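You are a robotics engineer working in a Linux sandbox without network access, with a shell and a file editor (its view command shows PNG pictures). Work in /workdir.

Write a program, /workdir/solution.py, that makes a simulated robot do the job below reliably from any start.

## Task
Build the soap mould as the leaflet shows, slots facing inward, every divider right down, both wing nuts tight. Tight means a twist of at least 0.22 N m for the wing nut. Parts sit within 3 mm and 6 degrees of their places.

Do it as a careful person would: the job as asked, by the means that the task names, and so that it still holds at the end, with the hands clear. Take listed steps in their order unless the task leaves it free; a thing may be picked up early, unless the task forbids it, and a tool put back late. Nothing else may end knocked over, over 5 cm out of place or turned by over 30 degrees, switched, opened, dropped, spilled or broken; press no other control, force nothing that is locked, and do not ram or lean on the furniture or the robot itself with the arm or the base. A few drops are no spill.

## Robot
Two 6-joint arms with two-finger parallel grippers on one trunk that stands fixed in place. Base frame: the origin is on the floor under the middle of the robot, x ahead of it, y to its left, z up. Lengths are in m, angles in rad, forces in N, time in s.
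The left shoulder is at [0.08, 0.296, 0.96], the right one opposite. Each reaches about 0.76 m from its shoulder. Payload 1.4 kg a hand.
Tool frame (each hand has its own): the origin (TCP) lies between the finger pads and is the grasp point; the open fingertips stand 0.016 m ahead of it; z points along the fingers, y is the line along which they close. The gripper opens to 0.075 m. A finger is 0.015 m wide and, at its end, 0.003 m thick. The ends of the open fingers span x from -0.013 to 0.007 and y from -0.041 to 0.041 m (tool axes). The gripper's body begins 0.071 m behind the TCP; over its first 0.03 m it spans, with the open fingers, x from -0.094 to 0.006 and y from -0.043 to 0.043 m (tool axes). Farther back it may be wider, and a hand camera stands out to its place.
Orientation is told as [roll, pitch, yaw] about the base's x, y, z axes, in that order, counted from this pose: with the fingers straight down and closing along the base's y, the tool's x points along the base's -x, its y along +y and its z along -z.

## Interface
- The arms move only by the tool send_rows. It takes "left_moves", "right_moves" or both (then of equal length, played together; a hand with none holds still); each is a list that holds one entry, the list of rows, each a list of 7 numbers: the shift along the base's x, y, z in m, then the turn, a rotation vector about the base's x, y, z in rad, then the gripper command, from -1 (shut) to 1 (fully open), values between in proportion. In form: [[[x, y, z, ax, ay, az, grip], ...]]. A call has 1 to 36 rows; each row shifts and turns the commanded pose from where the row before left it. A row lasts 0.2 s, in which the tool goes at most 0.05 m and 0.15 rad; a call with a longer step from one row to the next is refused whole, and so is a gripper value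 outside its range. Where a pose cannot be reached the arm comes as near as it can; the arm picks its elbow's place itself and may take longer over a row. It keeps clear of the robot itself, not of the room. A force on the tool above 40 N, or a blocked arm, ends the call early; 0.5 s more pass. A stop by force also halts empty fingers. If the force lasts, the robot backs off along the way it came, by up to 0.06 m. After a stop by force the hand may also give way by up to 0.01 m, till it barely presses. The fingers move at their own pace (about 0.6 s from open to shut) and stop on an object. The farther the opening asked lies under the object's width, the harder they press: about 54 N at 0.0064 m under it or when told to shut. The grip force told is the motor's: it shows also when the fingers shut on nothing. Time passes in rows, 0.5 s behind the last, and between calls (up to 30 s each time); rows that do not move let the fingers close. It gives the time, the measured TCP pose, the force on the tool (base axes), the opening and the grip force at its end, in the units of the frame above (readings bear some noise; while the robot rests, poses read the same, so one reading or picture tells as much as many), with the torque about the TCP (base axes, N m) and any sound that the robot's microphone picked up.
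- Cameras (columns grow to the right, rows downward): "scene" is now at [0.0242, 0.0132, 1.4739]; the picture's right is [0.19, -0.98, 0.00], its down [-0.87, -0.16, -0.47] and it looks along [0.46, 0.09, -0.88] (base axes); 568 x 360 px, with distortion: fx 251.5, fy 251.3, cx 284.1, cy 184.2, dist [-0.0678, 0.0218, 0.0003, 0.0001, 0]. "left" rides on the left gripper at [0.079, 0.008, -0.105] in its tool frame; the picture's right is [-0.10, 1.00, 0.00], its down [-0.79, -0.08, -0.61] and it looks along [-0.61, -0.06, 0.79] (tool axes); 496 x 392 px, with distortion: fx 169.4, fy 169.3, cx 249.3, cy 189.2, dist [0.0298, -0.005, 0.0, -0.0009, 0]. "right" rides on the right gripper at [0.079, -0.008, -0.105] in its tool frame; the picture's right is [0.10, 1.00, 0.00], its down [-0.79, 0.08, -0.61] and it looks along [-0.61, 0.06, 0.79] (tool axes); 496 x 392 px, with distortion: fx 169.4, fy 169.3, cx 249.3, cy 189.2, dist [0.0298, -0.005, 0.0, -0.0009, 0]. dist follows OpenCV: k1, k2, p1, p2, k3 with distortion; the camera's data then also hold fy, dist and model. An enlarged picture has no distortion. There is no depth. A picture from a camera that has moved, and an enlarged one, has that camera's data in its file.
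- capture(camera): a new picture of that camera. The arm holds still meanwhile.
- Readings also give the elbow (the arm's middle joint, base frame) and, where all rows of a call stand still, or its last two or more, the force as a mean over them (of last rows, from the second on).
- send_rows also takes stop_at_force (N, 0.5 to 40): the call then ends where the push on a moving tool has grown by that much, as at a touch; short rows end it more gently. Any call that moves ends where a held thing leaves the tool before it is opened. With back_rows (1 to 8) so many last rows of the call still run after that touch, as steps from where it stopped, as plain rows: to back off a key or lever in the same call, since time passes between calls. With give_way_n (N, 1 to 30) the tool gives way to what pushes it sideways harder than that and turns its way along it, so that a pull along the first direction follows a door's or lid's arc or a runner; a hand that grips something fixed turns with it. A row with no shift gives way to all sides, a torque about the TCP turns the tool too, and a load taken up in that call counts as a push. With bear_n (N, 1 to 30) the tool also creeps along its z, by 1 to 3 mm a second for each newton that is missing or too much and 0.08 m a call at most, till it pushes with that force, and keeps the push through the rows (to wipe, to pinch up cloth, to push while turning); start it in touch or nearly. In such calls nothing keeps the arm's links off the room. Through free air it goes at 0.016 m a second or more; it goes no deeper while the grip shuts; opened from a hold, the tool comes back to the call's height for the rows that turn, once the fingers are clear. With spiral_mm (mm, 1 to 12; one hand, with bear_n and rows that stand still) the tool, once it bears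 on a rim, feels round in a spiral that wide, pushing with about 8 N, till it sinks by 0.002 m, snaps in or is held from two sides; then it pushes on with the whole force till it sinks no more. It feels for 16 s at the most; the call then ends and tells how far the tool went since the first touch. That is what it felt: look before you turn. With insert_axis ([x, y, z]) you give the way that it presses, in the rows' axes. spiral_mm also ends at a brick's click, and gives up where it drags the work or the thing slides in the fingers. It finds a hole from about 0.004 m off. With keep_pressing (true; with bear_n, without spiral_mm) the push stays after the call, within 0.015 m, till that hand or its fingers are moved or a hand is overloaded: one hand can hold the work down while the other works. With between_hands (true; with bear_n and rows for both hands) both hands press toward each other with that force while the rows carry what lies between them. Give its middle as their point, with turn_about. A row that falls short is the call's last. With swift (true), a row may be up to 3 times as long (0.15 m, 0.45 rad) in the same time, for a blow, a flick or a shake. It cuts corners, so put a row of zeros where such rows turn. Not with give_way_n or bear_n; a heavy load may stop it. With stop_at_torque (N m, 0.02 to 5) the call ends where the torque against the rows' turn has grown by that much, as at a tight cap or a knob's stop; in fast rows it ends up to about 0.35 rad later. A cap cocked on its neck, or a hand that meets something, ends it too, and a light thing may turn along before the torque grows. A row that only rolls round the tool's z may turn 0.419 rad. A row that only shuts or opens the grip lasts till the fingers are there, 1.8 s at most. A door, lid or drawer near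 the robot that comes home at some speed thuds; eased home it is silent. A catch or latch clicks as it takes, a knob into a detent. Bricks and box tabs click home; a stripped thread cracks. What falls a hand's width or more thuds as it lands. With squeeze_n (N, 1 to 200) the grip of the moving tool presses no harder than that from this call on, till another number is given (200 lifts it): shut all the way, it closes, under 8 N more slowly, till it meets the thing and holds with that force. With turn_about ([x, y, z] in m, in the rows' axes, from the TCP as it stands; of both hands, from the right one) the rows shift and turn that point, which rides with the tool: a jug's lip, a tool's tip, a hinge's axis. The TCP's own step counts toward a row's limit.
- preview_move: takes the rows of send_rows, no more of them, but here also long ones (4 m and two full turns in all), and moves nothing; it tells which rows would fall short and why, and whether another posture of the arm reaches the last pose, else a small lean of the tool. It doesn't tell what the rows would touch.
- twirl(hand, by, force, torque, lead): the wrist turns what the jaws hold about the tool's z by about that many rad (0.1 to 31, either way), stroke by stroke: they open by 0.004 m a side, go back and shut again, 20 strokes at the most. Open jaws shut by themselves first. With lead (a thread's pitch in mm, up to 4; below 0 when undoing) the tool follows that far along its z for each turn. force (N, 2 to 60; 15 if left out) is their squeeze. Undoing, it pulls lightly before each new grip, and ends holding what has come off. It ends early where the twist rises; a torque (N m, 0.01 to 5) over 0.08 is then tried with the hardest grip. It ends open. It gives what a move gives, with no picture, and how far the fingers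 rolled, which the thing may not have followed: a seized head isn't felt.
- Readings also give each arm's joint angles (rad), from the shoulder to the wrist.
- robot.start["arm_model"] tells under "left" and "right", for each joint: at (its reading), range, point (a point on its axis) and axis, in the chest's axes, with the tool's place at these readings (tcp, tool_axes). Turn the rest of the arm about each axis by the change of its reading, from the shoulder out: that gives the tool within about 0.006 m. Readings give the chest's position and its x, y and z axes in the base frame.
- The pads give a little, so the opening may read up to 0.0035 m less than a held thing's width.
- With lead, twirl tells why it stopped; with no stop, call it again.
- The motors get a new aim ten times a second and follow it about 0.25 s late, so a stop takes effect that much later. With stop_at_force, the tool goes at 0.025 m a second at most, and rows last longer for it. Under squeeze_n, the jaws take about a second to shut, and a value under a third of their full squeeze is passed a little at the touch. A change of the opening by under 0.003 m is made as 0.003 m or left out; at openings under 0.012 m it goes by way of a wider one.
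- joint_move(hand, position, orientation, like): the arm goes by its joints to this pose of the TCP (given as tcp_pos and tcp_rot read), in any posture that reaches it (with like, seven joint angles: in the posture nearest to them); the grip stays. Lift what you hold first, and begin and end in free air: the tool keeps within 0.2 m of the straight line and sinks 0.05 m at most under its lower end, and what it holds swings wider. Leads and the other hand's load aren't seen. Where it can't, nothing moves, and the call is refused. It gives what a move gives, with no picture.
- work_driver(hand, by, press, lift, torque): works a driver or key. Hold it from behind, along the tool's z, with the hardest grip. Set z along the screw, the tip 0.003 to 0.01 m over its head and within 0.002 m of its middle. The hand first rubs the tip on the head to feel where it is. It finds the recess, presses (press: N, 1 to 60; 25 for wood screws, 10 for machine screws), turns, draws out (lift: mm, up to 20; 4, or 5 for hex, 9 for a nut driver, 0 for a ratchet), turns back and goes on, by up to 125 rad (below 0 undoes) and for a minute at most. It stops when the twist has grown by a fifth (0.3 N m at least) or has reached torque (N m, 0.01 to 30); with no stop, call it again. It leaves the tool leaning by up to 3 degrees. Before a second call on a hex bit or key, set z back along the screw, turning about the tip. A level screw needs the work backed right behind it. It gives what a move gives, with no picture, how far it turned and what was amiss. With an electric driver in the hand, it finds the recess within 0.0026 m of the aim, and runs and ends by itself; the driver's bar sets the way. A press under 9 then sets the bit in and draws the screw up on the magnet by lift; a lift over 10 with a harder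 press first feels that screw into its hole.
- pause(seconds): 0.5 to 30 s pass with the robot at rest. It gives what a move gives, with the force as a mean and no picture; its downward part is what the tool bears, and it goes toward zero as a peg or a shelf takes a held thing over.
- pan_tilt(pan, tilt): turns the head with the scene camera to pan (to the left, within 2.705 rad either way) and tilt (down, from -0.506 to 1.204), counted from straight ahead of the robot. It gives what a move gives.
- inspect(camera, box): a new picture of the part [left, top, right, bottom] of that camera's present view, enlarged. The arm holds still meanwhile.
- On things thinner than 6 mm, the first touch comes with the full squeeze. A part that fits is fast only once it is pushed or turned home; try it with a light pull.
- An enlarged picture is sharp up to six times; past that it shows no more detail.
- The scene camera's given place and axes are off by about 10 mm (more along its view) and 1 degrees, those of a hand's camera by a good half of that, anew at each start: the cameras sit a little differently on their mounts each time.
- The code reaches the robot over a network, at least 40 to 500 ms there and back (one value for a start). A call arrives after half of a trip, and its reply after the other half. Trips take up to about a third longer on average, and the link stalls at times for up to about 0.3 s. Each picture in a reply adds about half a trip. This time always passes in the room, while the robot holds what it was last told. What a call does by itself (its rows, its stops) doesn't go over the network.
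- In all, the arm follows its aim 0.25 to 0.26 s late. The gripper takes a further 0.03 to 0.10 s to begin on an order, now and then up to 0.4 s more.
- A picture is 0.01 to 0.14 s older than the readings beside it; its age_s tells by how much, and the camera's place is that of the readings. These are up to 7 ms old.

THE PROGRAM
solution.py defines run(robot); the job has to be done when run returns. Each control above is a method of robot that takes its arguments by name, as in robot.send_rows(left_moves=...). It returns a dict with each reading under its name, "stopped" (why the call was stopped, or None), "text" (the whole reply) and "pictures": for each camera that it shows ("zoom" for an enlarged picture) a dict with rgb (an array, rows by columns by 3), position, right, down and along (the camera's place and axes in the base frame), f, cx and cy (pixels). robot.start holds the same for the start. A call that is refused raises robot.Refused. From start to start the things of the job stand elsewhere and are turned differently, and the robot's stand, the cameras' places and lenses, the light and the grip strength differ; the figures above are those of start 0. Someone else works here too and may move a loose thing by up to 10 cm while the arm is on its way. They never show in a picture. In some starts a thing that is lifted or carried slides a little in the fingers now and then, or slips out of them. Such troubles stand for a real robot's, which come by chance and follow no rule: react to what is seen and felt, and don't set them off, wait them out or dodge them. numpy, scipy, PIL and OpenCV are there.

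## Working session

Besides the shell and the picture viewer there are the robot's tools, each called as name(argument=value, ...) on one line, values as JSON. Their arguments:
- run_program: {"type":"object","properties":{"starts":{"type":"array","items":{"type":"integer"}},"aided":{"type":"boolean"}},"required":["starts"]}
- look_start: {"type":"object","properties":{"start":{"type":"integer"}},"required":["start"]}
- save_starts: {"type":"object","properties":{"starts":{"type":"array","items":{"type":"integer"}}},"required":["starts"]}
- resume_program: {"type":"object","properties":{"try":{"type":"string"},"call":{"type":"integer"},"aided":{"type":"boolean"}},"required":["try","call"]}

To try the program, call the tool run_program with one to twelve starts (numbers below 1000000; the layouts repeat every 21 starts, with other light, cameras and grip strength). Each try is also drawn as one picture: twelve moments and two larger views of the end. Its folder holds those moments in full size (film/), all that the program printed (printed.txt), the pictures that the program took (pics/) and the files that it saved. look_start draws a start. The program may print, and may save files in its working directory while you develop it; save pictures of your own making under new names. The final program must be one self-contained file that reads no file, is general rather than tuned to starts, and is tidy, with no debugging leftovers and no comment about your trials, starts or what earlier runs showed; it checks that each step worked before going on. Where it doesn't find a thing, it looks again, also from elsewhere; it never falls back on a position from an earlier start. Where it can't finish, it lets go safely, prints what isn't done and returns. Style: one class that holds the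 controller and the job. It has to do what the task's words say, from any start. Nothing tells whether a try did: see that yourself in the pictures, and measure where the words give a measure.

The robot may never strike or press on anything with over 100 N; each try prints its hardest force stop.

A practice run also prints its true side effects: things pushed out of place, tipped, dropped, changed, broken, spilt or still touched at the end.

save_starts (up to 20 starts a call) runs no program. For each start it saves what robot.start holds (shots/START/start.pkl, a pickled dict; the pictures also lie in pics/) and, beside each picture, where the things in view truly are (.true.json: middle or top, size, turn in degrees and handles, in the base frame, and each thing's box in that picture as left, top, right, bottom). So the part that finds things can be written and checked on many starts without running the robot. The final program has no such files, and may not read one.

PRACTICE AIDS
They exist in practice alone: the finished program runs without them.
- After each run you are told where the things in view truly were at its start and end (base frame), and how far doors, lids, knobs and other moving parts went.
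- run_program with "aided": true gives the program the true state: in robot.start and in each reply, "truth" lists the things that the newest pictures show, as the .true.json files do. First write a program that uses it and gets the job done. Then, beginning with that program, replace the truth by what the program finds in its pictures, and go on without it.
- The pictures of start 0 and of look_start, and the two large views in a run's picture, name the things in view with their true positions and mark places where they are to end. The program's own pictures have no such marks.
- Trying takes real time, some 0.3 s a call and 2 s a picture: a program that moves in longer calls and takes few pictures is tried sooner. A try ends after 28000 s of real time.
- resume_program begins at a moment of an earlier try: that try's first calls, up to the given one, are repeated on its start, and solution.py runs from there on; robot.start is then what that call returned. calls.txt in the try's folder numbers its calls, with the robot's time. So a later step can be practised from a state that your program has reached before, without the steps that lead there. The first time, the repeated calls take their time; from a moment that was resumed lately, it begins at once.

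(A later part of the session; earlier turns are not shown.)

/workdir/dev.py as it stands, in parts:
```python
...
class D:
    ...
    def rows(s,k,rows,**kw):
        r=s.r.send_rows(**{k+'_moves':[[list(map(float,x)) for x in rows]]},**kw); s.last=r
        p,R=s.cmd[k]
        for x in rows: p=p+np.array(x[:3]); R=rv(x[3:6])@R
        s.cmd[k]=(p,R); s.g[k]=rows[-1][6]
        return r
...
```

run_program(starts=[20,63,64,65,66,67,68,69,70,71,72,73])

```text
start 20: the program ran to its end; ended at 2468 s after 1058 calls; force stops 0; side effects: none; picture: runs/051_start20/film.png
truly, at the start (base frame, m): mould base middle [0.582, -0.024, 0.784], turned -98.0 degrees; long mould side middle [0.479, 0.318, 0.764], turned 96.0 degrees; short mould end middle [0.405, 0.045, 0.76], turned -3.0 degrees; clamp bar middle [0.392, -0.005, 0.748], turned 104.0 degrees; long mould side middle [0.409, 0.301, 0.764], turned 93.0 degrees; short mould end middle [0.575, 0.394, 0.76], turned 131.0 degrees; clamp bar middle [0.591, 0.223, 0.748], turned -16.0 degrees; long divider middle [0.614, -0.348, 0.764], turned -113.0 degrees; cross divider middle [0.52, -0.308, 0.773], turned -113.0 degrees; cross divider middle [0.551, -0.321, 0.773], turned -113.0 degrees; cross divider middle [0.583, -0.334, 0.773], turned -113.0 degrees; wing nut middle [0.457, -0.25, 0.747], turned 10.0 degrees; wing nut middle [0.405, -0.388, 0.747], turned 1.0 degrees
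truly, at the end (base frame, m): mould base middle [0.363, 0.001, 0.784], turned -91.0 degrees; long mould side middle [0.31, 0.001, 0.778], turned -90.0 degrees; short mould end middle [0.362, -0.091, 0.782], turned 0.0 degrees; clamp bar middle [0.364, 0.112, 0.804], turned 90.0 degrees; long mould side middle [0.416, 0.001, 0.778], turned 89.0 degrees; short mould end middle [0.364, 0.093, 0.782], turned 179.0 degrees; clamp bar middle [0.363, -0.109, 0.804], turned 90.0 degrees; long divider middle [0.363, 0.001, 0.78], turned -91.0 degrees; cross divider middle [0.364, 0.045, 0.789], turned 180.0 degrees; cross divider middle [0.363, 0.001, 0.789], turned 179.0 degrees; cross divider middle [0.362, -0.043, 0.789], turned -1.0 degrees; wing nut middle [0.364, 0.111, 0.822], turned 150.0 degrees; wing nut middle [0.362, -0.109, 0.822], turned 68.0 degrees; divider block middle [0.566, -0.327, 0.747], turned -113.0 degrees
Setback: the clamp bar is no longer in its place.
The mould is built.

start 63: the program ran to its end; ended at 2490 s after 1374 calls; force stops 0; side effects: none; picture: runs/051_start63/film.png
truly, at the start (base frame, m): mould base middle [0.509, 0.129, 0.784], turned -90.0 degrees; long mould side middle [0.327, 0.382, 0.764], turned 92.0 degrees; short mould end middle [0.462, 0.316, 0.76], turned -31.0 degrees; clamp bar middle [0.351, 0.126, 0.748], turned 139.0 degrees; long mould side middle [0.65, 0.533, 0.764], turned 178.0 degrees; short mould end middle [0.625, 0.277, 0.76], turned -76.0 degrees; clamp bar middle [0.539, 0.41, 0.748], turned 6.0 degrees; long divider middle [0.584, -0.161, 0.764], turned -58.0 degrees; cross divider middle [0.498, -0.216, 0.773], turned -58.0 degrees; cross divider middle [0.526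, -0.197, 0.773], turned -58.0 degrees; cross divider middle [0.555, -0.179, 0.773], turned -58.0 degrees; wing nut middle [0.384, 0.007, 0.747], turned 160.0 degrees; wing nut middle [0.429, -0.157, 0.747], turned -32.0 degrees; divider block middle [0.541, -0.188, 0.747], turned -58.0 degrees
truly, at the end (base frame, m): mould base middle [0.35, 0.034, 0.784], turned -90.0 degrees; long mould side middle [0.403, 0.033, 0.778], turned 90.0 degrees; short mould end middle [0.35, 0.126, 0.782], turned 180.0 degrees; clamp bar middle [0.35, 0.143, 0.804], turned 90.0 degrees; long mould side middle [0.297, 0.033, 0.778], turned -90.0 degrees; short mould end middle [0.35, -0.058, 0.782], turned 0.0 degrees; clamp bar middle [0.349, -0.077, 0.804], turned -90.0 degrees; long divider middle [0.351, 0.033, 0.78], turned 90.0 degrees; cross divider middle [0.351, 0.078, 0.789], turned 0.0 degrees; cross divider middle [0.35, 0.034, 0.789], turned 180.0 degrees; cross divider middle [0.35, -0.011, 0.789], turned 180.0 degrees; wing nut middle [0.349, -0.076, 0.822], turned 76.0 degrees; wing nut middle [0.35, 0.144, 0.822], turned 154.0 degrees; divider block middle [0.54, -0.189, 0.747], turned -59.0 degrees
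Setback: the wing nut slipped out of the jaws.
Setback: the long side slipped out of the jaws.
Setback: the long side slipped out of the jaws.
Setback: the wing nut slipped out of the jaws.
Setback: the wing nut did not stay as it was set down.
The mould is built.

start 64: the program ran to its end; ended at 2223 s after 1062 calls; force stops 0; side effects: none; picture: runs/051_start64/film.png
truly, at the start (base frame, m): mould base middle [0.51, -0.091, 0.784], turned -113.0 degrees; long mould side middle [0.313, 0.275, 0.764], turned -84.0 degrees; short mould end middle [0.439, 0.193, 0.76], turned 66.0 degrees; clamp bar middle [0.296, -0.113, 0.748], turned 33.0 degrees; long mould side middle [0.37, 0.213, 0.764], turned 84.0 degrees; short mould end middle [0.457, 0.092, 0.76], turned 173.0 degrees; clamp bar middle [0.496, 0.324, 0.748], turned -39.0 degrees; long divider middle [0.396, -0.409, 0.764], turned -120.0 degrees; cross divider middle [0.308, -0.357, 0.773], turned -120.0 degrees; cross divider middle [0.337, -0.374, 0.773], turned -120.0 degrees; cross divider middle [0.367, -0.391, 0.773], turned -120.0 degrees; wing nut middle [0.297, -0.27, 0.747], turned 98.0 degrees; wing nut middle [0.297, -0.505, 0.747], turned -168.0 degrees; divider block middle [0.352, -0.383, 0.747], turned -120.0 degrees
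truly, at the end (base frame, m): mould base middle [0.357, -0.03, 0.784], turned -87.0 degrees; long mould side middle [0.304, -0.033, 0.778], turned -87.0 degrees; short mould end middle [0.363, -0.122, 0.782], turned 3.0 degrees; clamp bar middle [0.364, -0.139, 0.804], turned 94.0 degrees; long mould side middle [0.411, -0.026, 0.778], turned 93.0 degrees; short mould end middle [0.352, 0.062, 0.782], turned -176.0 degrees; clamp bar middle [0.351, 0.08, 0.804], turned -86.0 degrees; long divider middle [0.357, -0.03, 0.78], turned -87.0 degrees; cross divider middle [0.354, 0.015, 0.789], turned -176.0 degrees; cross divider middle [0.357, -0.03, 0.789], turned -176.0 degrees; cross divider middle [0.36, -0.074, 0.789], turned -176.0 degrees; wing nut middle [0.364, -0.14, 0.822], turned 63.0 degrees; wing nut middle [0.351, 0.08, 0.822], turned 86.0 degrees; divider block middle [0.351, -0.382, 0.747], turned -121.0 degrees
Setback: the wing nut is no longer in its place.
The mould is built.

start 65: the program ran to its end; ended at 2112 s after 954 calls; force stops 0; side effects: none; picture: runs/051_start65/film.png
truly, at the start (base frame, m): mould base middle [0.484, 0.043, 0.784], turned -67.0 degrees; long mould side middle [0.331, 0.45, 0.764], turned -87.0 degrees; short mould end middle [0.461, 0.245, 0.76], turned 172.0 degrees; clamp bar middle [0.296, 0.04, 0.748], turned -28.0 degrees; long mould side middle [0.375, 0.37, 0.764], turned 90.0 degrees; short mould end middle [0.531, 0.402, 0.76], turned 175.0 degrees; clamp bar middle [0.483, 0.304, 0.748], turned 89.0 degrees; long divider middle [0.531, -0.248, 0.764], turned -106.0 degrees; cross divider middle [0.433, -0.22, 0.773], turned -106.0 degrees; cross divider middle [0.466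, -0.229, 0.773], turned -106.0 degrees; cross divider middle [0.498, -0.238, 0.773], turned -106.0 degrees; wing nut middle [0.322, -0.099, 0.747], turned 31.0 degrees; wing nut middle [0.363, -0.262, 0.747], turned -178.0 degrees; divider block middle [0.482, -0.234, 0.747], turned -106.0 degrees
truly, at the end (base frame, m): mould base middle [0.355, 0.007, 0.784], turned -96.0 degrees; long mould side middle [0.408, 0.002, 0.778], turned 84.0 degrees; short mould end middle [0.364, 0.099, 0.782], turned 174.0 degrees; clamp bar middle [0.366, 0.116, 0.804], turned -96.0 degrees; long mould side middle [0.302, 0.012, 0.778], turned -96.0 degrees; short mould end middle [0.346, -0.085, 0.782], turned -6.0 degrees; clamp bar middle [0.343, -0.103, 0.804], turned 84.0 degrees; long divider middle [0.355, 0.007, 0.78], turned -96.0 degrees; cross divider middle [0.36, 0.052, 0.789], turned 174.0 degrees; cross divider middle [0.355, 0.007, 0.789], turned 174.0 degrees; cross divider middle [0.351, -0.037, 0.789], turned 174.0 degrees; wing nut middle [0.367, 0.116, 0.822], turned -42.0 degrees; wing nut middle [0.343, -0.102, 0.822], turned 70.0 degrees; divider block middle [0.481, -0.233, 0.747], turned -106.0 degrees
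The mould is built.

start 66: the program ran to its end; ended at 2142 s after 1066 calls; force stops 0; side effects: none; picture: runs/051_start66/film.png
truly, at the start (base frame, m): mould base middle [0.559, 0.067, 0.784], turned 100.0 degrees; long mould side middle [0.349, 0.492, 0.764], turned 87.0 degrees; short mould end middle [0.513, 0.309, 0.76], turned -157.0 degrees; clamp bar middle [0.367, 0.098, 0.748], turned -18.0 degrees; long mould side middle [0.405, 0.33, 0.764], turned -83.0 degrees; short mould end middle [0.624, 0.283, 0.76], turned -60.0 degrees; clamp bar middle [0.559, 0.426, 0.748], turned -13.0 degrees; long divider middle [0.578, -0.242, 0.764], turned -64.0 degrees; cross divider middle [0.486, -0.286, 0.773], turned -64.0 degrees; cross divider middle [0.517, -0.272, 0.773], turned -64.0 degrees; cross divider middle [0.547, -0.257, 0.773], turned -64.0 degrees; wing nut middle [0.415, -0.088, 0.747], turned -81.0 degrees; wing nut middle [0.335, -0.309, 0.747], turned -109.0 degrees; divider block middle [0.532, -0.264, 0.747], turned -64.0 degrees
truly, at the end (base frame, m): mould base middle [0.366, -0.008, 0.784], turned 87.0 degrees; long mould side middle [0.313, -0.006, 0.778], turned -92.0 degrees; short mould end middle [0.37, 0.084, 0.782], turned 178.0 degrees; clamp bar middle [0.371, 0.102, 0.804], turned 88.0 degrees; long mould side middle [0.42, -0.01, 0.778], turned 87.0 degrees; short mould end middle [0.363, -0.1, 0.782], turned -2.0 degrees; clamp bar middle [0.362, -0.117, 0.804], turned -92.0 degrees; long divider middle [0.367, -0.008, 0.78], turned 87.0 degrees; cross divider middle [0.369, 0.037, 0.789], turned -2.0 degrees; cross divider middle [0.366, -0.008, 0.789], turned -2.0 degrees; cross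 divider middle [0.365, -0.052, 0.789], turned 177.0 degrees; wing nut middle [0.371, 0.102, 0.822], turned -31.0 degrees; wing nut middle [0.362, -0.118, 0.822], turned 64.0 degrees; divider block middle [0.528, -0.266, 0.747], turned -65.0 degrees
Setback: the wing nut slipped out of the jaws.
Setback: the wing nut is no longer in its place.
The mould is built.

start 67: the program ran to its end; ended at 2169 s after 1106 calls; force stops 0; side effects: none; picture: runs/051_start67/film.png
truly, at the start (base frame, m): mould base middle [0.581, 0.177, 0.784], turned 94.0 degrees; long mould side middle [0.386, 0.482, 0.764], turned 93.0 degrees; short mould end middle [0.428, 0.183, 0.76], turned 106.0 degrees; clamp bar middle [0.423, -0.092, 0.748], turned 175.0 degrees; long mould side middle [0.457, 0.382, 0.764], turned 84.0 degrees; short mould end middle [0.554, 0.383, 0.76], turned 59.0 degrees; clamp bar middle [0.712, 0.425, 0.748], turned -31.0 degrees; long divider middle [0.58, -0.146, 0.764], turned -74.0 degrees; cross divider middle [0.482, -0.174, 0.773], turned -74.0 degrees; cross divider middle [0.515, -0.164, 0.773], turned -74.0 degrees; cross divider middle [0.547, -0.155, 0.773], turned -74.0 degrees; wing nut middle [0.44, 0.034, 0.747], turned 110.0 degrees; wing nut middle [0.33, -0.118, 0.747], turned 136.0 degrees; divider block middle [0.531, -0.16, 0.747], turned -74.0 degrees
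truly, at the end (base frame, m): mould base middle [0.357, 0.085, 0.784], turned 90.0 degrees; long mould side middle [0.41, 0.085, 0.778], turned 90.0 degrees; short mould end middle [0.358, 0.177, 0.782], turned 180.0 degrees; clamp bar middle [0.357, -0.026, 0.804], turned 91.0 degrees; long mould side middle [0.304, 0.085, 0.778], turned -90.0 degrees; short mould end middle [0.357, -0.007, 0.782], turned 0.0 degrees; clamp bar middle [0.357, 0.194, 0.804], turned -90.0 degrees; long divider middle [0.357, 0.085, 0.78], turned 90.0 degrees; cross divider middle [0.357, 0.13, 0.789], turned 0.0 degrees; cross divider middle [0.357, 0.085, 0.789], turned 0.0 degrees; cross divider middle [0.357, 0.041, 0.789], turned 0.0 degrees; wing nut middle [0.357, 0.195, 0.822], turned -165.0 degrees; wing nut middle [0.357, -0.025, 0.822], turned -103.0 degrees; divider block middle [0.531, -0.16, 0.747], turned -73.0 degrees
The mould is built.

start 68: the program ran to its end; ended at 2194 s after 1146 calls; force stops 0; side effects: none; picture: runs/051_start68/film.png
truly, at the start (base frame, m): mould base middle [0.494, -0.119, 0.784], turned 94.0 degrees; long mould side middle [0.315, 0.237, 0.764], turned 81.0 degrees; short mould end middle [0.503, 0.114, 0.76], turned -91.0 degrees; clamp bar middle [0.329, -0.003, 0.748], turned 149.0 degrees; long mould side middle [0.401, 0.253, 0.764], turned -109.0 degrees; short mould end middle [0.632, 0.16, 0.76], turned -51.0 degrees; clamp bar middle [0.588, 0.327, 0.748], turned -25.0 degrees; long divider middle [0.531, -0.419, 0.764], turned -104.0 degrees; cross divider middle [0.432, -0.395, 0.773], turned -104.0 degrees; cross divider middle [0.465, -0.403, 0.773], turned -104.0 degrees; cross divider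 middle [0.498, -0.411, 0.773], turned -104.0 degrees; wing nut middle [0.318, -0.158, 0.747], turned -92.0 degrees; wing nut middle [0.314, -0.296, 0.747], turned 149.0 degrees; divider block middle [0.482, -0.407, 0.747], turned -104.0 degrees
truly, at the end (base frame, m): mould base middle [0.377, -0.063, 0.784], turned 85.0 degrees; long mould side middle [0.43, -0.067, 0.778], turned 85.0 degrees; short mould end middle [0.384, 0.029, 0.782], turned 175.0 degrees; clamp bar middle [0.386, 0.046, 0.804], turned 86.0 degrees; long mould side middle [0.324, -0.059, 0.778], turned -95.0 degrees; short mould end middle [0.369, -0.154, 0.782], turned -4.0 degrees; clamp bar middle [0.368, -0.172, 0.804], turned -94.0 degrees; long divider middle [0.377, -0.063, 0.78], turned 85.0 degrees; cross divider middle [0.38, -0.018, 0.789], turned -5.0 degrees; cross divider middle [0.376, -0.063, 0.789], turned 176.0 degrees; cross divider middle [0.373, -0.107, 0.789], turned 176.0 degrees; wing nut middle [0.386, 0.047, 0.822], turned 78.0 degrees; wing nut middle [0.367, -0.172, 0.822], turned -124.0 degrees; divider block middle [0.476, -0.406, 0.747], turned -105.0 degrees
Setback: the wing nut is no longer in its place.
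The mould is built.

start 69: the program ran to its end; ended at 2245 s after 1142 calls; force stops 0; side effects: none; picture: runs/051_start69/film.png
truly, at the start (base frame, m): mould base middle [0.606, 0.121, 0.784], turned 99.0 degrees; long mould side middle [0.416, 0.419, 0.764], turned -94.0 degrees; short mould end middle [0.565, 0.3, 0.76], turned -9.0 degrees; clamp bar middle [0.414, 0.039, 0.748], turned -117.0 degrees; long mould side middle [0.583, 0.376, 0.764], turned -178.0 degrees; short mould end middle [0.405, 0.158, 0.76], turned 69.0 degrees; clamp bar middle [0.559, 0.481, 0.748], turned -93.0 degrees; long divider middle [0.576, -0.235, 0.764], turned -70.0 degrees; cross divider middle [0.48, -0.27, 0.773], turned -70.0 degrees; cross divider middle [0.512, -0.258, 0.773], turned -70.0 degrees; cross divider middle [0.544, -0.247, 0.773], turned -70.0 degrees; wing nut middle [0.465, -0.058, 0.747], turned 33.0 degrees; wing nut middle [0.411, -0.196, 0.747], turned -159.0 degrees; divider block middle [0.528, -0.252, 0.747], turned -70.0 degrees
truly, at the end (base frame, m): mould base middle [0.409, 0.013, 0.784], turned 87.0 degrees; long mould side middle [0.462, 0.011, 0.778], turned 88.0 degrees; short mould end middle [0.404, -0.079, 0.782], turned -2.0 degrees; clamp bar middle [0.404, -0.097, 0.804], turned -92.0 degrees; long mould side middle [0.356, 0.015, 0.778], turned -93.0 degrees; short mould end middle [0.412, 0.105, 0.782], turned 178.0 degrees; clamp bar middle [0.413, 0.122, 0.804], turned -92.0 degrees; long divider middle [0.409, 0.013, 0.78], turned 88.0 degrees; cross divider middle [0.411, 0.058, 0.789], turned -2.0 degrees; cross divider middle [0.408, 0.013, 0.789], turned -2.0 degrees; cross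 divider middle [0.406, -0.031, 0.789], turned -2.0 degrees; wing nut middle [0.414, 0.123, 0.822], turned 144.0 degrees; wing nut middle [0.404, -0.097, 0.822], turned -117.0 degrees; divider block middle [0.524, -0.253, 0.747], turned -70.0 degrees
Setback: the cross divider did not stay right down.
The mould is built.

start 70: the program ran to its end; ended at 2157 s after 1045 calls; force stops 0; side effects: none; picture: runs/051_start70/film.png
truly, at the start (base frame, m): mould base middle [0.531, -0.055, 0.784], turned -100.0 degrees; long mould side middle [0.323, 0.32, 0.764], turned 102.0 degrees; short mould end middle [0.477, 0.233, 0.76], turned 35.0 degrees; clamp bar middle [0.358, -0.087, 0.748], turned 19.0 degrees; long mould side middle [0.557, 0.165, 0.764], turned 1.0 degrees; short mould end middle [0.327, 0.076, 0.76], turned 48.0 degrees; clamp bar middle [0.6, 0.273, 0.748], turned 174.0 degrees; long divider middle [0.572, -0.316, 0.764], turned -74.0 degrees; cross divider middle [0.474, -0.344, 0.773], turned -74.0 degrees; cross divider middle [0.507, -0.335, 0.773], turned -74.0 degrees; cross divider middle [0.539, -0.325, 0.773], turned -74.0 degrees; wing nut middle [0.366, -0.386, 0.747], turned 176.0 degrees; wing nut middle [0.371, -0.504, 0.747], turned -147.0 degrees; divider block middle [0.523, -0.33, 0.747], turned -74.0 degrees
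truly, at the end (base frame, m): mould base middle [0.359, -0.016, 0.784], turned -90.0 degrees; long mould side middle [0.411, -0.016, 0.778], turned 90.0 degrees; short mould end middle [0.359, -0.109, 0.782], turned 1.0 degrees; clamp bar middle [0.359, -0.127, 0.804], turned -89.0 degrees; long mould side middle [0.305, -0.017, 0.778], turned -90.0 degrees; short mould end middle [0.358, 0.075, 0.782], turned -180.0 degrees; clamp bar middle [0.358, 0.093, 0.804], turned -89.0 degrees; long divider middle [0.358, -0.017, 0.78], turned 90.0 degrees; cross divider middle [0.358, 0.028, 0.789], turned 0.0 degrees; cross divider middle [0.359, -0.016, 0.789], turned 0.0 degrees; cross divider middle [0.359, -0.061, 0.789], turned -180.0 degrees; wing nut middle [0.359, -0.126, 0.822], turned 64.0 degrees; wing nut middle [0.358, 0.094, 0.822], turned 46.0 degrees; divider block middle [0.521, -0.33, 0.747], turned -73.0 degrees
Setback: the jaws did not get round the wing nut.
The mould is built.

start 71: the program ran to its end; ended at 2110 s after 1068 calls; force stops 0; side effects: none; picture: runs/051_start71/film.png
truly, at the start (base frame, m): mould base middle [0.466, 0.127, 0.784], turned 90.0 degrees; long mould side middle [0.327, 0.284, 0.764], turned -106.0 degrees; short mould end middle [0.657, 0.478, 0.76], turned -177.0 degrees; clamp bar middle [0.303, 0.009, 0.748], turned 176.0 degrees; long mould side middle [0.41, 0.407, 0.764], turned 86.0 degrees; short mould end middle [0.512, 0.337, 0.76], turned -178.0 degrees; clamp bar middle [0.649, 0.369, 0.748], turned -16.0 degrees; long divider middle [0.604, -0.189, 0.764], turned -123.0 degrees; cross divider middle [0.518, -0.134, 0.773], turned -123.0 degrees; cross divider middle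 [0.546, -0.152, 0.773], turned -123.0 degrees; cross divider middle [0.575, -0.171, 0.773], turned -123.0 degrees; wing nut middle [0.398, -0.089, 0.747], turned 40.0 degrees; wing nut middle [0.42, -0.218, 0.747], turned 72.0 degrees
truly, at the end (base frame, m): mould base middle [0.363, 0.007, 0.784], turned 85.0 degrees; long mould side middle [0.416, 0.002, 0.778], turned 85.0 degrees; short mould end middle [0.355, -0.084, 0.782], turned -5.0 degrees; clamp bar middle [0.352, -0.102, 0.804], turned 85.0 degrees; long mould side middle [0.31, 0.012, 0.778], turned -95.0 degrees; short mould end middle [0.372, 0.099, 0.782], turned 175.0 degrees; clamp bar middle [0.373, 0.116, 0.804], turned -95.0 degrees; long divider middle [0.364, 0.007, 0.78], turned -95.0 degrees; cross divider middle [0.367, 0.052, 0.789], turned 175.0 degrees; cross divider middle [0.364, 0.008, 0.789], turned 175.0 degrees; cross divider middle [0.36, -0.037, 0.789], turned 175.0 degrees; wing nut middle [0.353, -0.102, 0.822], turned -119.0 degrees; wing nut middle [0.374, 0.117, 0.822], turned 157.0 degrees
The mould is built.

start 72: the program ran to its end; ended at 1942 s after 997 calls; force stops 0; side effects: none; picture: runs/051_start72/film.png
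truly, at the start (base frame, m): mould base middle [0.546, 0.106, 0.784], turned 84.0 degrees; long mould side middle [0.388, 0.424, 0.764], turned -106.0 degrees; short mould end middle [0.645, 0.436, 0.76], turned 95.0 degrees; clamp bar middle [0.372, 0.122, 0.748], turned 31.0 degrees; long mould side middle [0.458, 0.392, 0.764], turned 93.0 degrees; short mould end middle [0.721, 0.38, 0.76], turned 93.0 degrees; clamp bar middle [0.519, 0.417, 0.748], turned 7.0 degrees; long divider middle [0.612, -0.168, 0.764], turned -72.0 degrees; cross divider middle [0.515, -0.199, 0.773], turned -72.0 degrees; cross divider middle [0.547, -0.189, 0.773], turned -72.0 degrees; cross divider middle [0.58, -0.178, 0.773], turned -72.0 degrees; wing nut middle [0.425, -0.152, 0.747], turned 78.0 degrees; wing nut middle [0.41, -0.294, 0.747], turned -153.0 degrees
truly, at the end (base frame, m): mould base middle [0.387, 0.047, 0.784], turned 83.0 degrees; long mould side middle [0.439, 0.041, 0.778], turned 83.0 degrees; short mould end middle [0.399, 0.139, 0.782], turned 173.0 degrees; clamp bar middle [0.372, -0.062, 0.804], turned 83.0 degrees; long mould side middle [0.334, 0.054, 0.778], turned -97.0 degrees; short mould end middle [0.374, -0.044, 0.782], turned -7.0 degrees; clamp bar middle [0.401, 0.156, 0.804], turned -97.0 degrees; long divider middle [0.387, 0.047, 0.78], turned 82.0 degrees; cross divider middle [0.393, 0.092, 0.789], turned 173.0 degrees; cross divider middle [0.387, 0.048, 0.789], turned 173.0 degrees; cross divider middle [0.381, 0.004, 0.789], turned 173.0 degrees; wing nut middle [0.401, 0.156, 0.822], turned 101.0 degrees; wing nut middle [0.372, -0.062, 0.822], turned -108.0 degrees; divider block middle [0.551, -0.178, 0.747], turned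 -82.0 degrees
Setback: the cross divider is no longer in its place.
The mould is built.

start 73: the program ran to its end; ended at 2220 s after 1091 calls; force stops 0; side effects: none; picture: runs/051_start73/film.png
truly, at the start (base frame, m): mould base middle [0.465, -0.114, 0.784], turned -92.0 degrees; long mould side middle [0.467, 0.287, 0.764], turned -94.0 degrees; short mould end middle [0.691, 0.075, 0.76], turned -113.0 degrees; clamp bar middle [0.421, 0.14, 0.748], turned -175.0 degrees; long mould side middle [0.532, 0.237, 0.764], turned 95.0 degrees; short mould end middle [0.405, 0.301, 0.76], turned 65.0 degrees; clamp bar middle [0.685, 0.204, 0.748], turned 48.0 degrees; long divider middle [0.685, -0.37, 0.764], turned -96.0 degrees; cross divider middle [0.584, -0.359, 0.773], turned -96.0 degrees; cross divider middle [0.618, -0.363, 0.773], turned -96.0 degrees; cross divider middle [0.652, -0.366, 0.773], turned -96.0 degrees; wing nut middle [0.5, -0.374, 0.747], turned -165.0 degrees; wing nut middle [0.514, -0.502, 0.747], turned 151.0 degrees
truly, at the end (base frame, m): mould base middle [0.424, 0.041, 0.784], turned -107.0 degrees; long mould side middle [0.373, 0.057, 0.778], turned -107.0 degrees; short mould end middle [0.397, -0.047, 0.782], turned -17.0 degrees; clamp bar middle [0.456, 0.147, 0.804], turned -106.0 degrees; long mould side middle [0.475, 0.026, 0.778], turned 73.0 degrees; short mould end middle [0.451, 0.129, 0.782], turned 163.0 degrees; clamp bar middle [0.391, -0.064, 0.804], turned 74.0 degrees; long divider middle [0.424, 0.041, 0.78], turned 73.0 degrees; cross divider middle [0.437, 0.083, 0.789], turned -17.0 degrees; cross divider middle [0.423, 0.041, 0.789], turned -17.0 degrees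; cross divider middle [0.411, -0.001, 0.789], turned -17.0 degrees; wing nut middle [0.392, -0.064, 0.822], turned 47.0 degrees; wing nut middle [0.456, 0.146, 0.822], turned 28.0 degrees
Setback: the wing nut is no longer in its place.
Setback: the jaws did not get round the wing nut.
The mould is built.
```

```bash
cd /workdir && cp solution.py final_051.py && ls runs/051_start20 && ls runs/051_start20/film | head -20 && cat runs/051_start63/printed.txt && tail -5 runs/051_start20/calls.txt | cut -c1-250
```

```text
calls.txt
film
film.png
pics
printed.txt
solution.py
00_0s.png
01_54s.png
02_139s.png
03_222s.png
04_352s.png
05_543s.png
06_844s.png
07_1042s.png
08_1290s.png
09_1602s.png
10_2195s.png
11_2468s.png
Setback: the wing nut slipped out of the jaws.
Setback: the long side slipped out of the jaws.
Setback: the long side slipped out of the jaws.
Setback: the wing nut slipped out of the jaws.
Setback: the wing nut did not stay as it was set down.
The mould is built.
1054 2459.4 s send_rows
1055 2461.7 s send_rows
1056 2463.3 s send_rows
1057 2466.8 s send_rows
1058 2467.9 s joint_move
```

View /workdir/runs/051_start20/film.png

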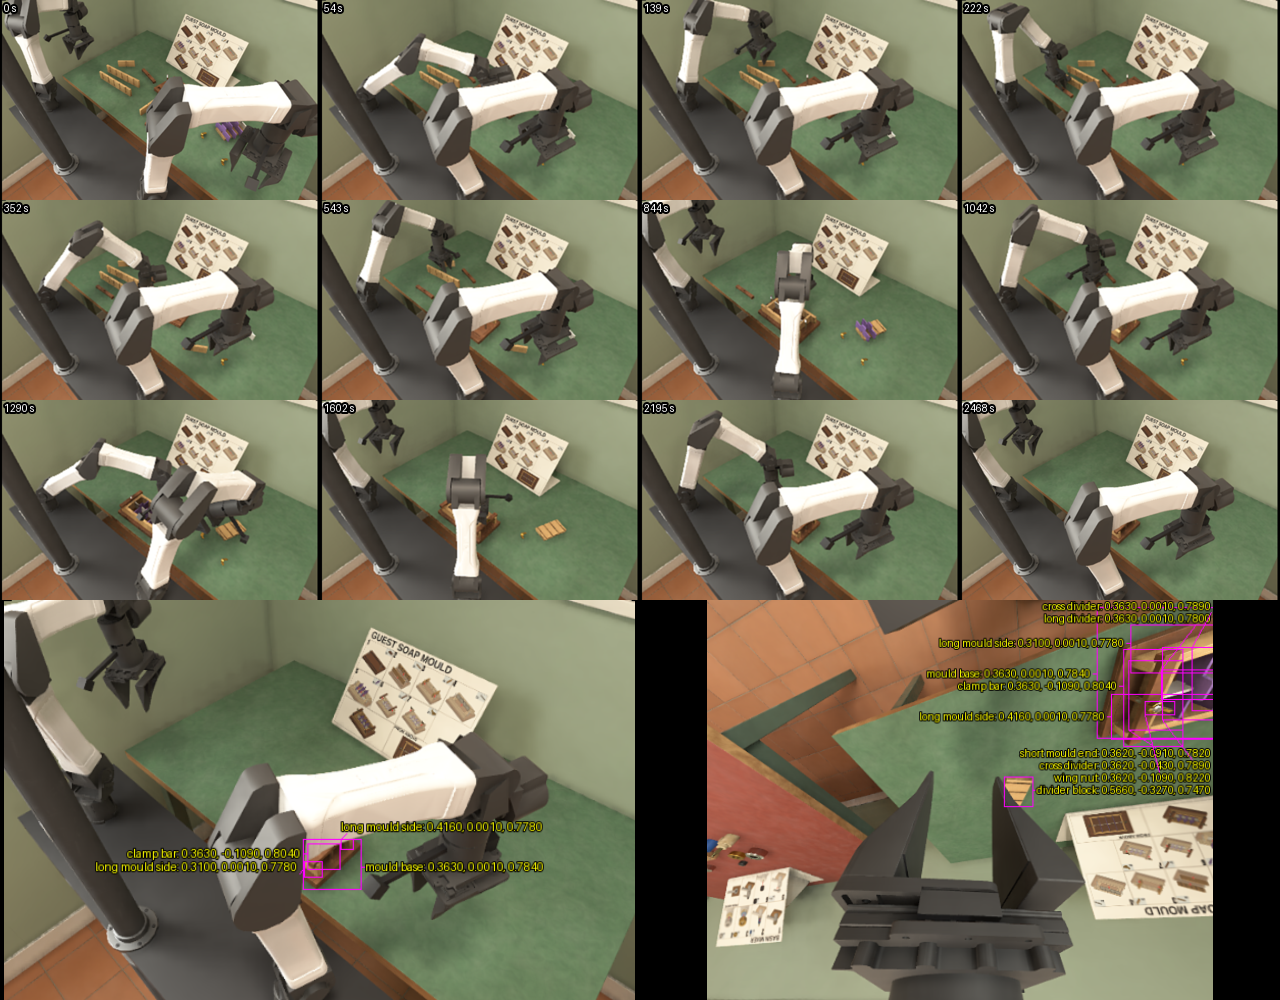

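View /workdir/runs/051_start63/film.png

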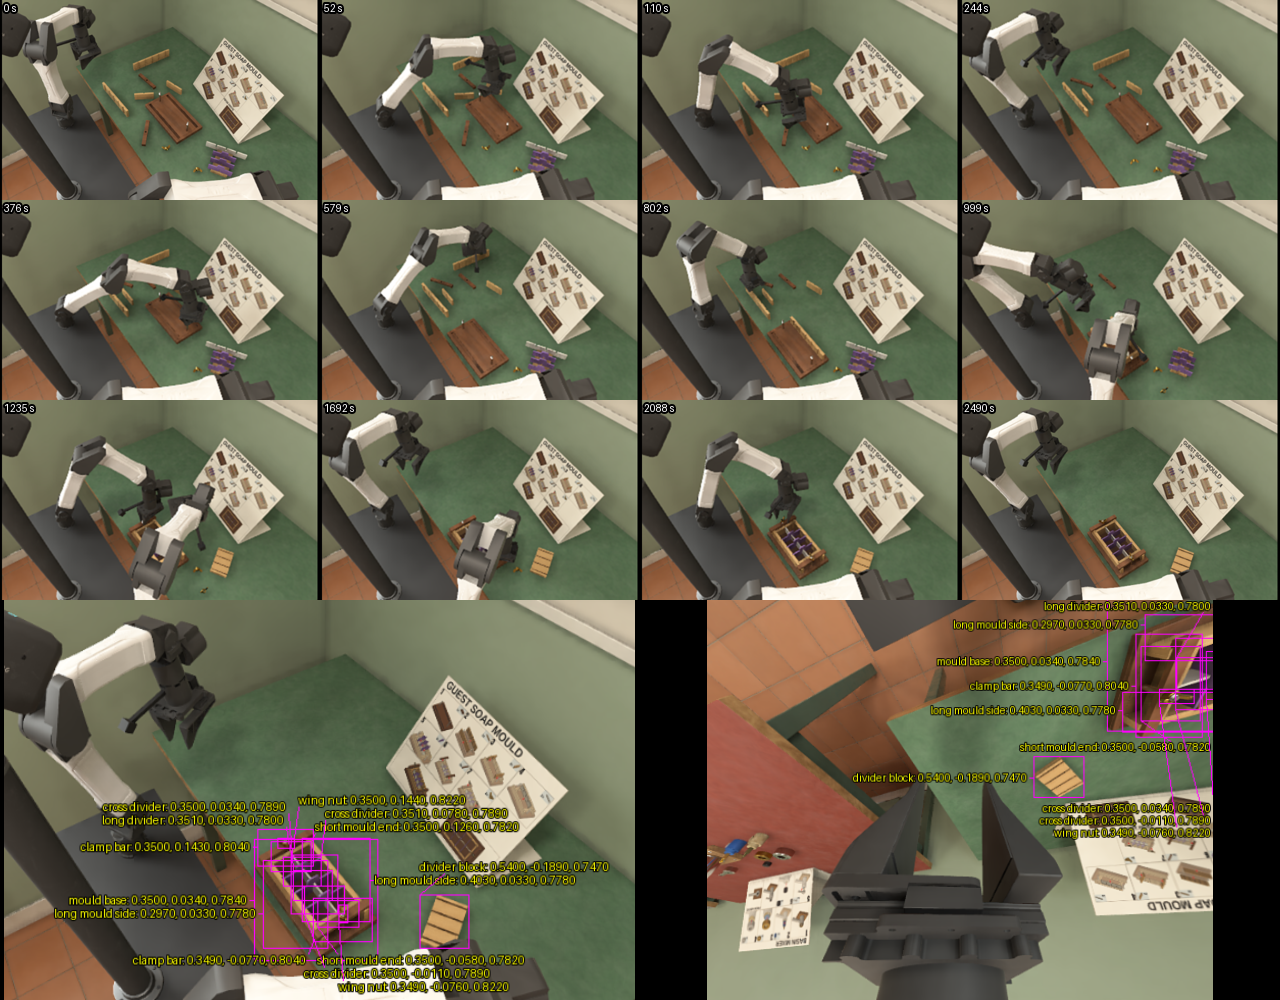

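```bash
cd /workdir && cat > endcheck.py <<'E'
import sys, numpy as np
# per line: start | base, side, end, bar, side, end, bar, long, 3 cross, 2 nuts as x y z(mm) yaw
SEATS={'side':[(0,-53,778,0),(0,53,778,180)],'end':[(92,0,782,90),(-92,0,782,-90)],'bar':[(110,0,804,0),(-110,0,804,0)],
'long':[(0,0,780,0)],'cross':[(44.5,0,789,90),(0,0,789,90),(-44.5,0,789,90)],'nut':[(110,0,822,0),(-110,0,822,0)]}
K='side end bar side end bar long cross cross cross nut nut'.split()
for line in open(sys.argv[1]):
    n,rest=line.split('|'); rows=[list(map(float,r.split())) for r in rest.split(',')]
    b=rows[0]; a=np.radians(b[3]); R=np.array([[np.cos(a),np.sin(a)],[-np.sin(a),np.cos(a)]])
    wd=wa=0; used=set()
    for k,r in zip(K,rows[1:],strict=True):
        p=np.r_[R@(np.array(r[:2])-b[:2]),r[2]]
        s=min(SEATS[k],key=lambda s:np.linalg.norm(p-s[:3])); used.add((k,s))
        per=360 if k in('side','end') else 180
        wd=max(wd,np.linalg.norm(p-s[:3]))
        if k!='nut': wa=max(wa,abs((r[3]-b[3]-s[3]+per/2)%per-per/2))
    print(n,'seats',len(used),'worst mm %.1f'%wd,'deg %.0f'%wa)
E
cat > e051.txt <<'E'
20|363 1 784 -91,310 1 778 -90,362 -91 782 0,364 112 804 90,416 1 778 89,364 93 782 179,363 -109 804 90,363 1 780 -91,364 45 789 180,363 1 789 179,362 -43 789 -1,364 111 822 150,362 -109 822 68
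63|350 34 784 -90,403 33 778 90,350 126 782 180,350 143 804 90,297 33 778 -90,350 -58 782 0,349 -77 804 -90,351 33 780 90,351 78 789 0,350 34 789 180,350 -11 789 180,349 -76 822 76,350 144 822 154
64|357 -30 784 -87,304 -33 778 -87,363 -122 782 3,364 -139 804 94,411 -26 778 93,352 62 782 -176,351 80 804 -86,357 -30 780 -87,354 15 789 -176,357 -30 789 -176,360 -74 789 -176,364 -140 822 63,351 80 822 86
65|355 7 784 -96,408 2 778 84,364 99 782 174,366 116 804 -96,302 12 778 -96,346 -85 782 -6,343 -103 804 84,355 7 780 -96,360 52 789 174,355 7 789 174,351 -37 789 174,367 116 822 -42,343 -102 822 70
66|366 -8 784 87,313 -6 778 -92,370 84 782 178,371 102 804 88,420 -10 778 87,363 -100 782 -2,362 -117 804 -92,367 -8 780 87,369 37 789 -2,366 -8 789 -2,365 -52 789 177,371 102 822 -31,362 -118 822 64
67|357 85 784 90,410 85 778 90,358 177 782 180,357 -26 804 91,304 85 778 -90,357 -7 782 0,357 194 804 -90,357 85 780 90,357 130 789 0,357 85 789 0,357 41 789 0,357 195 822 -165,357 -25 822 -103
68|377 -63 784 85,430 -67 778 85,384 29 782 175,386 46 804 86,324 -59 778 -95,369 -154 782 -4,368 -172 804 -94,377 -63 780 85,380 -18 789 -5,376 -63 789 176,373 -107 789 176,386 47 822 78,367 -172 822 -124
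69|409 13 784 87,462 11 778 88,404 -79 782 -2,404 -97 804 -92,356 15 778 -93,412 105 782 178,413 122 804 -92,409 13 780 88,411 58 789 -2,408 13 789 -2,406 -31 789 -2,414 123 822 144,404 -97 822 -117
70|359 -16 784 -90,411 -16 778 90,359 -109 782 1,359 -127 804 -89,305 -17 778 -90,358 75 782 -180,358 93 804 -89,358 -17 780 90,358 28 789 0,359 -16 789 0,359 -61 789 -180,359 -126 822 64,358 94 822 46
71|363 7 784 85,416 2 778 85,355 -84 782 -5,352 -102 804 85,310 12 778 -95,372 99 782 175,373 116 804 -95,364 7 780 -95,367 52 789 175,364 8 789 175,360 -37 789 175,353 -102 822 -119,374 117 822 157
72|387 47 784 83,439 41 778 83,399 139 782 173,372 -62 804 83,334 54 778 -97,374 -44 782 -7,401 156 804 -97,387 47 780 82,393 92 789 173,387 48 789 173,381 4 789 173,401 156 822 101,372 -62 822 -108
73|424 41 784 -107,373 57 778 -107,397 -47 782 -17,456 147 804 -106,475 26 778 73,451 129 782 163,391 -64 804 74,424 41 780 73,437 83 789 -17,423 41 789 -17,411 -1 789 -17,392 -64 822 47,456 146 822 28
E
python3 endcheck.py e051.txt; cat src/i_nut.py src/j_job.py
```

```text
20 seats 12 worst mm 1.9 deg 1
63 seats 12 worst mm 1.4 deg 0
64 seats 12 worst mm 1.6 deg 1
65 seats 12 worst mm 0.8 deg 0
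66 seats 12 worst mm 2.0 deg 1
67 seats 12 worst mm 1.0 deg 1
68 seats 12 worst mm 1.1 deg 1
69 seats 12 worst mm 2.0 deg 1
70 seats 12 worst mm 1.4 deg 1
71 seats 12 worst mm 1.5 deg 0
72 seats 12 worst mm 1.8 deg 1
73 seats 12 worst mm 1.0 deg 1

    # -------------------------------------------------------------- the wing nuts

    def turning(self, seat, height, yaws, tool=TURNING[0].tool):
        """The tool's poses on a nut at a height over its seat, for each of some yaws."""
        return self.base.pose @ seat @ pose(UP * height, turn(np.outer(yaws, UP))) @ tool

    def stands(self, seats):
        """For each arm and nut's seat: the effort of a stroke, the arm, and the seat turned to face that arm."""
        for arm, seat in product(self.arms, seats):
            x, y, _ = seat[:3, 3] - apply(inv(self.base.pose), arm.chain.points[0])
            facing = level(*seat[:3, 3], np.arctan2(y, x))
            yield self.effort(arm, self.turning(facing, 0, STROKE), 0.02).max(), arm, facing

    def heading(self, seat, frame):
        """The yaw of a pose against a seat."""
        return yaw_of(inv(self.base.pose @ seat) @ frame)

    def leave_nut(self, arm, part, seat, opening):
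        """Opens the jaws round a nut that is on its stud."""
        yaw = self.heading(seat, self.tool(arm) @ part.held)
        self.release(arm, opening)
        part.pose = self.base.pose @ seat @ level(0, 0, part.thread + 1 * MM, yaw)

    def start_nut(self, part):
        """Stands a nut up and slips it on a free stud. It stays in the jaws if they have it by its boss."""
        for _ in range(5):
            self.make_sure(part)
            if part.pose[2, 2] > 0.7:
                break
            self.set_aside(part)
        else:
            raise Setback("the wing nut would not stand up")
        goals = list(product(self.stands(self.free_seats(part)), range(0, 360, 30)))
        extra = np.full((2, len(goals), len(NUT.grasps)), BY_THE_WINGS)
        extra[..., -len(TURNING):] = np.inf
        for k, ((effort, arm, _), yaw) in enumerate(goals):
            extra[self.arms.index(arm), k, -len(TURNING):] = effort / 2 if yaw % 180 == 90 else np.inf
        seats = np.array([stand[2] @ level(0, 0, 0, yaw * DEG) for stand, yaw in goals])
        plan = self.fetch(part, self.base.pose @ seats, extra)
        arm, seat = plan.arm, goals[plan.index][0][2]
        if plan.grasp.width == TURNING[0].width:
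            part.held = part.held @ level(0, 0, 0, np.pi * (part.held[0, 0] > 0))
            self.lower(arm, seat @ level(0, 0, 0, STROKE[0]), STARTED, self.turning(seat, 0.01, STROKE[::3]))
            part.pose, part.on, part.thread = self.tool(arm) @ part.held, self.base, THREAD
        else:
            self.lower(arm, seats[plan.index], STARTED)
            part.on, part.thread = self.base, THREAD
            self.leave_nut(arm, part, seat, arm.width + RELEASE)
            self.withdraw(arm)

    def swivel(self, arm, seat, height, yaw):
        """Turns the open jaws round a stud to a yaw."""
        now = self.heading(seat, self.tool(arm) @ inv(TURNING[0].tool))
        self.slide(arm, *self.turning(seat, height, np.linspace(now, yaw, 9)))

    def feel_bar(self, arm, seat):
        """Sets the open fingertips on the bar beside a stud. That tells their height better than any picture does."""
        along = wrap(-yaw_of(seat), np.pi)
        touching = self.turning(seat, -2.5 * MM, [along])[0]
        self.swivel(arm, seat, 0.01, along)
        self.settle(arm, raised(touching, 0.005))
        self.slide(arm, raised(touching, -0.009), pace=0.1, shiver=0.7)
        DEBUG('  bar felt', dev(inv(touching) @ self.tool(arm)), arm.force)
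        arm.fix, arm.doubt = raised(arm.fix, (touching - self.tool(arm))[2, 3]), STEADY / 1000
        self.slide(arm, raised(touching, 0.012), pace=0.4)

    def take_nut(self, arm, part, seat):
        """Turns the open jaws back round a nut on its stud and shuts them on it."""
        def yaw():
            return wrap(self.heading(seat, part.pose) - 15 * DEG, np.pi) + 15 * DEG

        if arm.doubt is STEADY:
            self.feel_bar(arm, seat)
        self.swivel(arm, seat, part.thread + 0.009, yaw())
        for spin in (0, 12, -24, 36, -48, 72, -96, 120, -144):
            part.pose = part.pose @ level(0, 0, 0, spin * DEG)
            if self.look(arm, part, apply(part.pose, box(*[-0.02, 0.02] * 3)), doubt=(2.5 * MM, 1 * DEG)):
                break
        else:
            raise Setback("the wing nut is not on its stud")
        if abs(spin) > 12:
            self.swivel(arm, seat, part.thread + 0.009, yaw())
        arm.opening = ROUND_BOSS
        if self.settle(arm, self.turning(seat, max(part.thread - 1 * MM, 2 * MM), [yaw()])[0], tries=6) > 2.5 * MM:
            raise Setback("the jaws did not get round the wing nut")
        self.grip(arm, 0, squeeze_n=200)
        DEBUG('  nut', round(part.thread * 1e3, 2), dev(inv(self.base.pose @ seat) @ part.pose), dev(inv(self.turning(seat, 0, [yaw()])[0]) @ self.tool(arm)), 'width', arm.width)
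        if abs(arm.width - TURNING[0].width + 1 * MM) > 2.2 * MM:
            raise Setback("the jaws did not shut on the wing nut")
        part.held = inv(self.tool(arm)) @ self.base.pose @ seat @ level(0, 0, part.thread, yaw())
        arm.load, arm.grasped = part, arm.width

    def twist(self, arm):
        """The mean torque against a clockwise turn, with the hand at rest."""
        readings = []
        for _ in range(3):
            self.send(arm, [arm.aim] * 2)
            readings.append(arm.torque[2])
        return np.mean(readings)

    def stroke(self, arm, seat, idle):
        """Turns the held nut by up to half a turn. Says whether it is tight; idle collects the free torques."""
        part = arm.load

        def yaw():
            return self.heading(seat, self.tool(arm) @ part.held)

        tool, first = inv(part.held), yaw()
        height = max(part.thread - 2 * MM, TURNING[0].tool[2, 3] - tool[2, 3] + 1 * MM)
        stopped = self.slide(arm, *self.turning(seat, height, np.linspace(first, STROKE[-1], 13)[1:], tool),
                             pace=0.7 if part.thread > 2 * MM else 0.25, stop_at_torque=0.15)
        part.thread = max(0, part.thread - PITCH * (first - yaw()) / (2 * np.pi))
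        if not stopped:
            idle.append(arm.torque[2])
            return False
        friction, start = np.clip(np.median(idle), 0.04, 0.15), self.base.pose
        for step in np.arange(yaw(), STROKE[-1], -8 * DEG):
            self.slide(arm, *self.turning(seat, height, [step - 8 * DEG], tool), pace=0.2)
            twist = self.twist(arm) - friction
            DEBUG('  twist', round(step / DEG), round(twist, 3), 'friction', friction, 'lag', ((arm.aim - arm.angles) / DEG).round(1)[5])
            if twist > TIGHT + 0.02:
                self.look(arm, self.base, doubt=(4 * MM, 4 * DEG))
                spun = abs(wrap(yaw_of(self.base.pose) - yaw_of(start))) > 4 * DEG
                if twist > TIGHT + 0.12 or spun:
                    return True
        return False

    def fasten(self, part):
        """Screws a nut down in strokes of half a turn until it is tight. Its thread is how far it has yet to go."""
        if not part.on:
            self.start_nut(part)
        seat = min(NUT.seats, key=lambda each: norm((self.base.pose @ each - part.pose)[:3, 3]))
        _, arm, seat = min(self.stands([seat]), key=lambda stand: (not stand[1].load, stand[0]))
        if arm.load:
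            self.rest(self.other(arm))
        else:
            arm.opening = ROUND_WINGS
            self.travel(arm, inverse(arm.chain, self.turning(seat, 0.06, STROKE[:1])[0])[0])
            if not self.look(arm, self.base, doubt=(6 * MM, 2 * DEG)):
                raise Setback("the base is no longer in its place")
            self.settle(arm, self.turning(seat, 0.02, STROKE[:1])[0], within=2 * MM)
            self.look(arm, self.base, doubt=(3 * MM, 1 * DEG))
        idle = [0.08]
        for _ in range(24):
            if not arm.load:
                self.take_nut(arm, part, seat)
            tight = self.stroke(arm, seat, idle)
            self.leave_nut(arm, part, seat, ROUND_WINGS)
            if tight and part.thread > THREAD / 2:
                raise Setback("the wing nut has stuck high on its stud")
            if tight:
                part.done = True
                return self.withdraw(arm)
        raise Setback("the wing nut would not go tight")

    # -------------------------------------------------------------- the whole job

    def free_hands(self):
        """Empties both hands and folds the arms. A part that is still well held is set down first."""
        for arm in self.arms:
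            if arm.load and (arm.load.on or arm.width < arm.grasped - 2 * MM):
                self.drop_load(arm)
            if self.tool(arm)[2, 3] < TABLE + 0.12:
                if not arm.load:
                    self.release(arm, min(arm.width + RELEASE, WIDE_OPEN))
                self.withdraw(arm)
        for arm in self.arms:
            if arm.load:
                self.lay_down(arm)
        for arm in self.arms:
            self.rest(arm)

    def recover(self):
        """Finds out anew where everything is."""
        self.free_hands()
        for part in self.parts:
            part.lost = part.shape is not LEAFLET
        self.search_table(self.survey())
        if self.base.done and not any(part.shape is BAR for part in self.group(self.base)):
            self.base.done = norm(apply(self.base.pose - self.workplace, BASE.corners), axis=1).max() < 0.04

    def work(self):
        """Goes through the leaflet's steps from wherever the job stands."""
        if self.parts:
            self.recover()
        else:
            self.take_stock()
        SAVE(self, 'stock')
        if not self.base.done:
            self.bring_base()
            SAVE(self, 'base')
        for shape in LOOSE:
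            while left := [part for part in self.parts if part.shape is shape and not part.done]:
                part = max(left, key=lambda each: (each.on is self.base, not each.on,
                                                   norm(self.nearer_arm(each)[1]) * (1 if each.on else -1)))
                (self.fasten if shape is NUT else self.fit_in)(part)
                SAVE(self, shape.name)

    def build(self):
        """Works until the job is done, or until several setbacks in a row have brought it no further."""
        progress = []
        while len(progress) < PATIENCE or max(progress[1 - PATIENCE:]) > max(progress[:1 - PATIENCE]):
            try:
                self.work()
                break
            except Exception as trouble:
                print(f"Setback: {trouble}.")
                progress.append(sum(part.done for part in self.parts))
                TROUBLE(self)
        self.finish()

    def finish(self):
        """Lets go of everything, and tells how the job stands."""
        for _ in range(3):
            with suppress(Exception):
                self.free_hands()
                break
        left = [part.shape.name for part in self.parts if part.shape in LOOSE and not part.done]
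        if left or not self.parts:
            print(f"Not done: {', '.join(left) or 'the whole mould'}.")
        else:
            print("The mould is built.")
```

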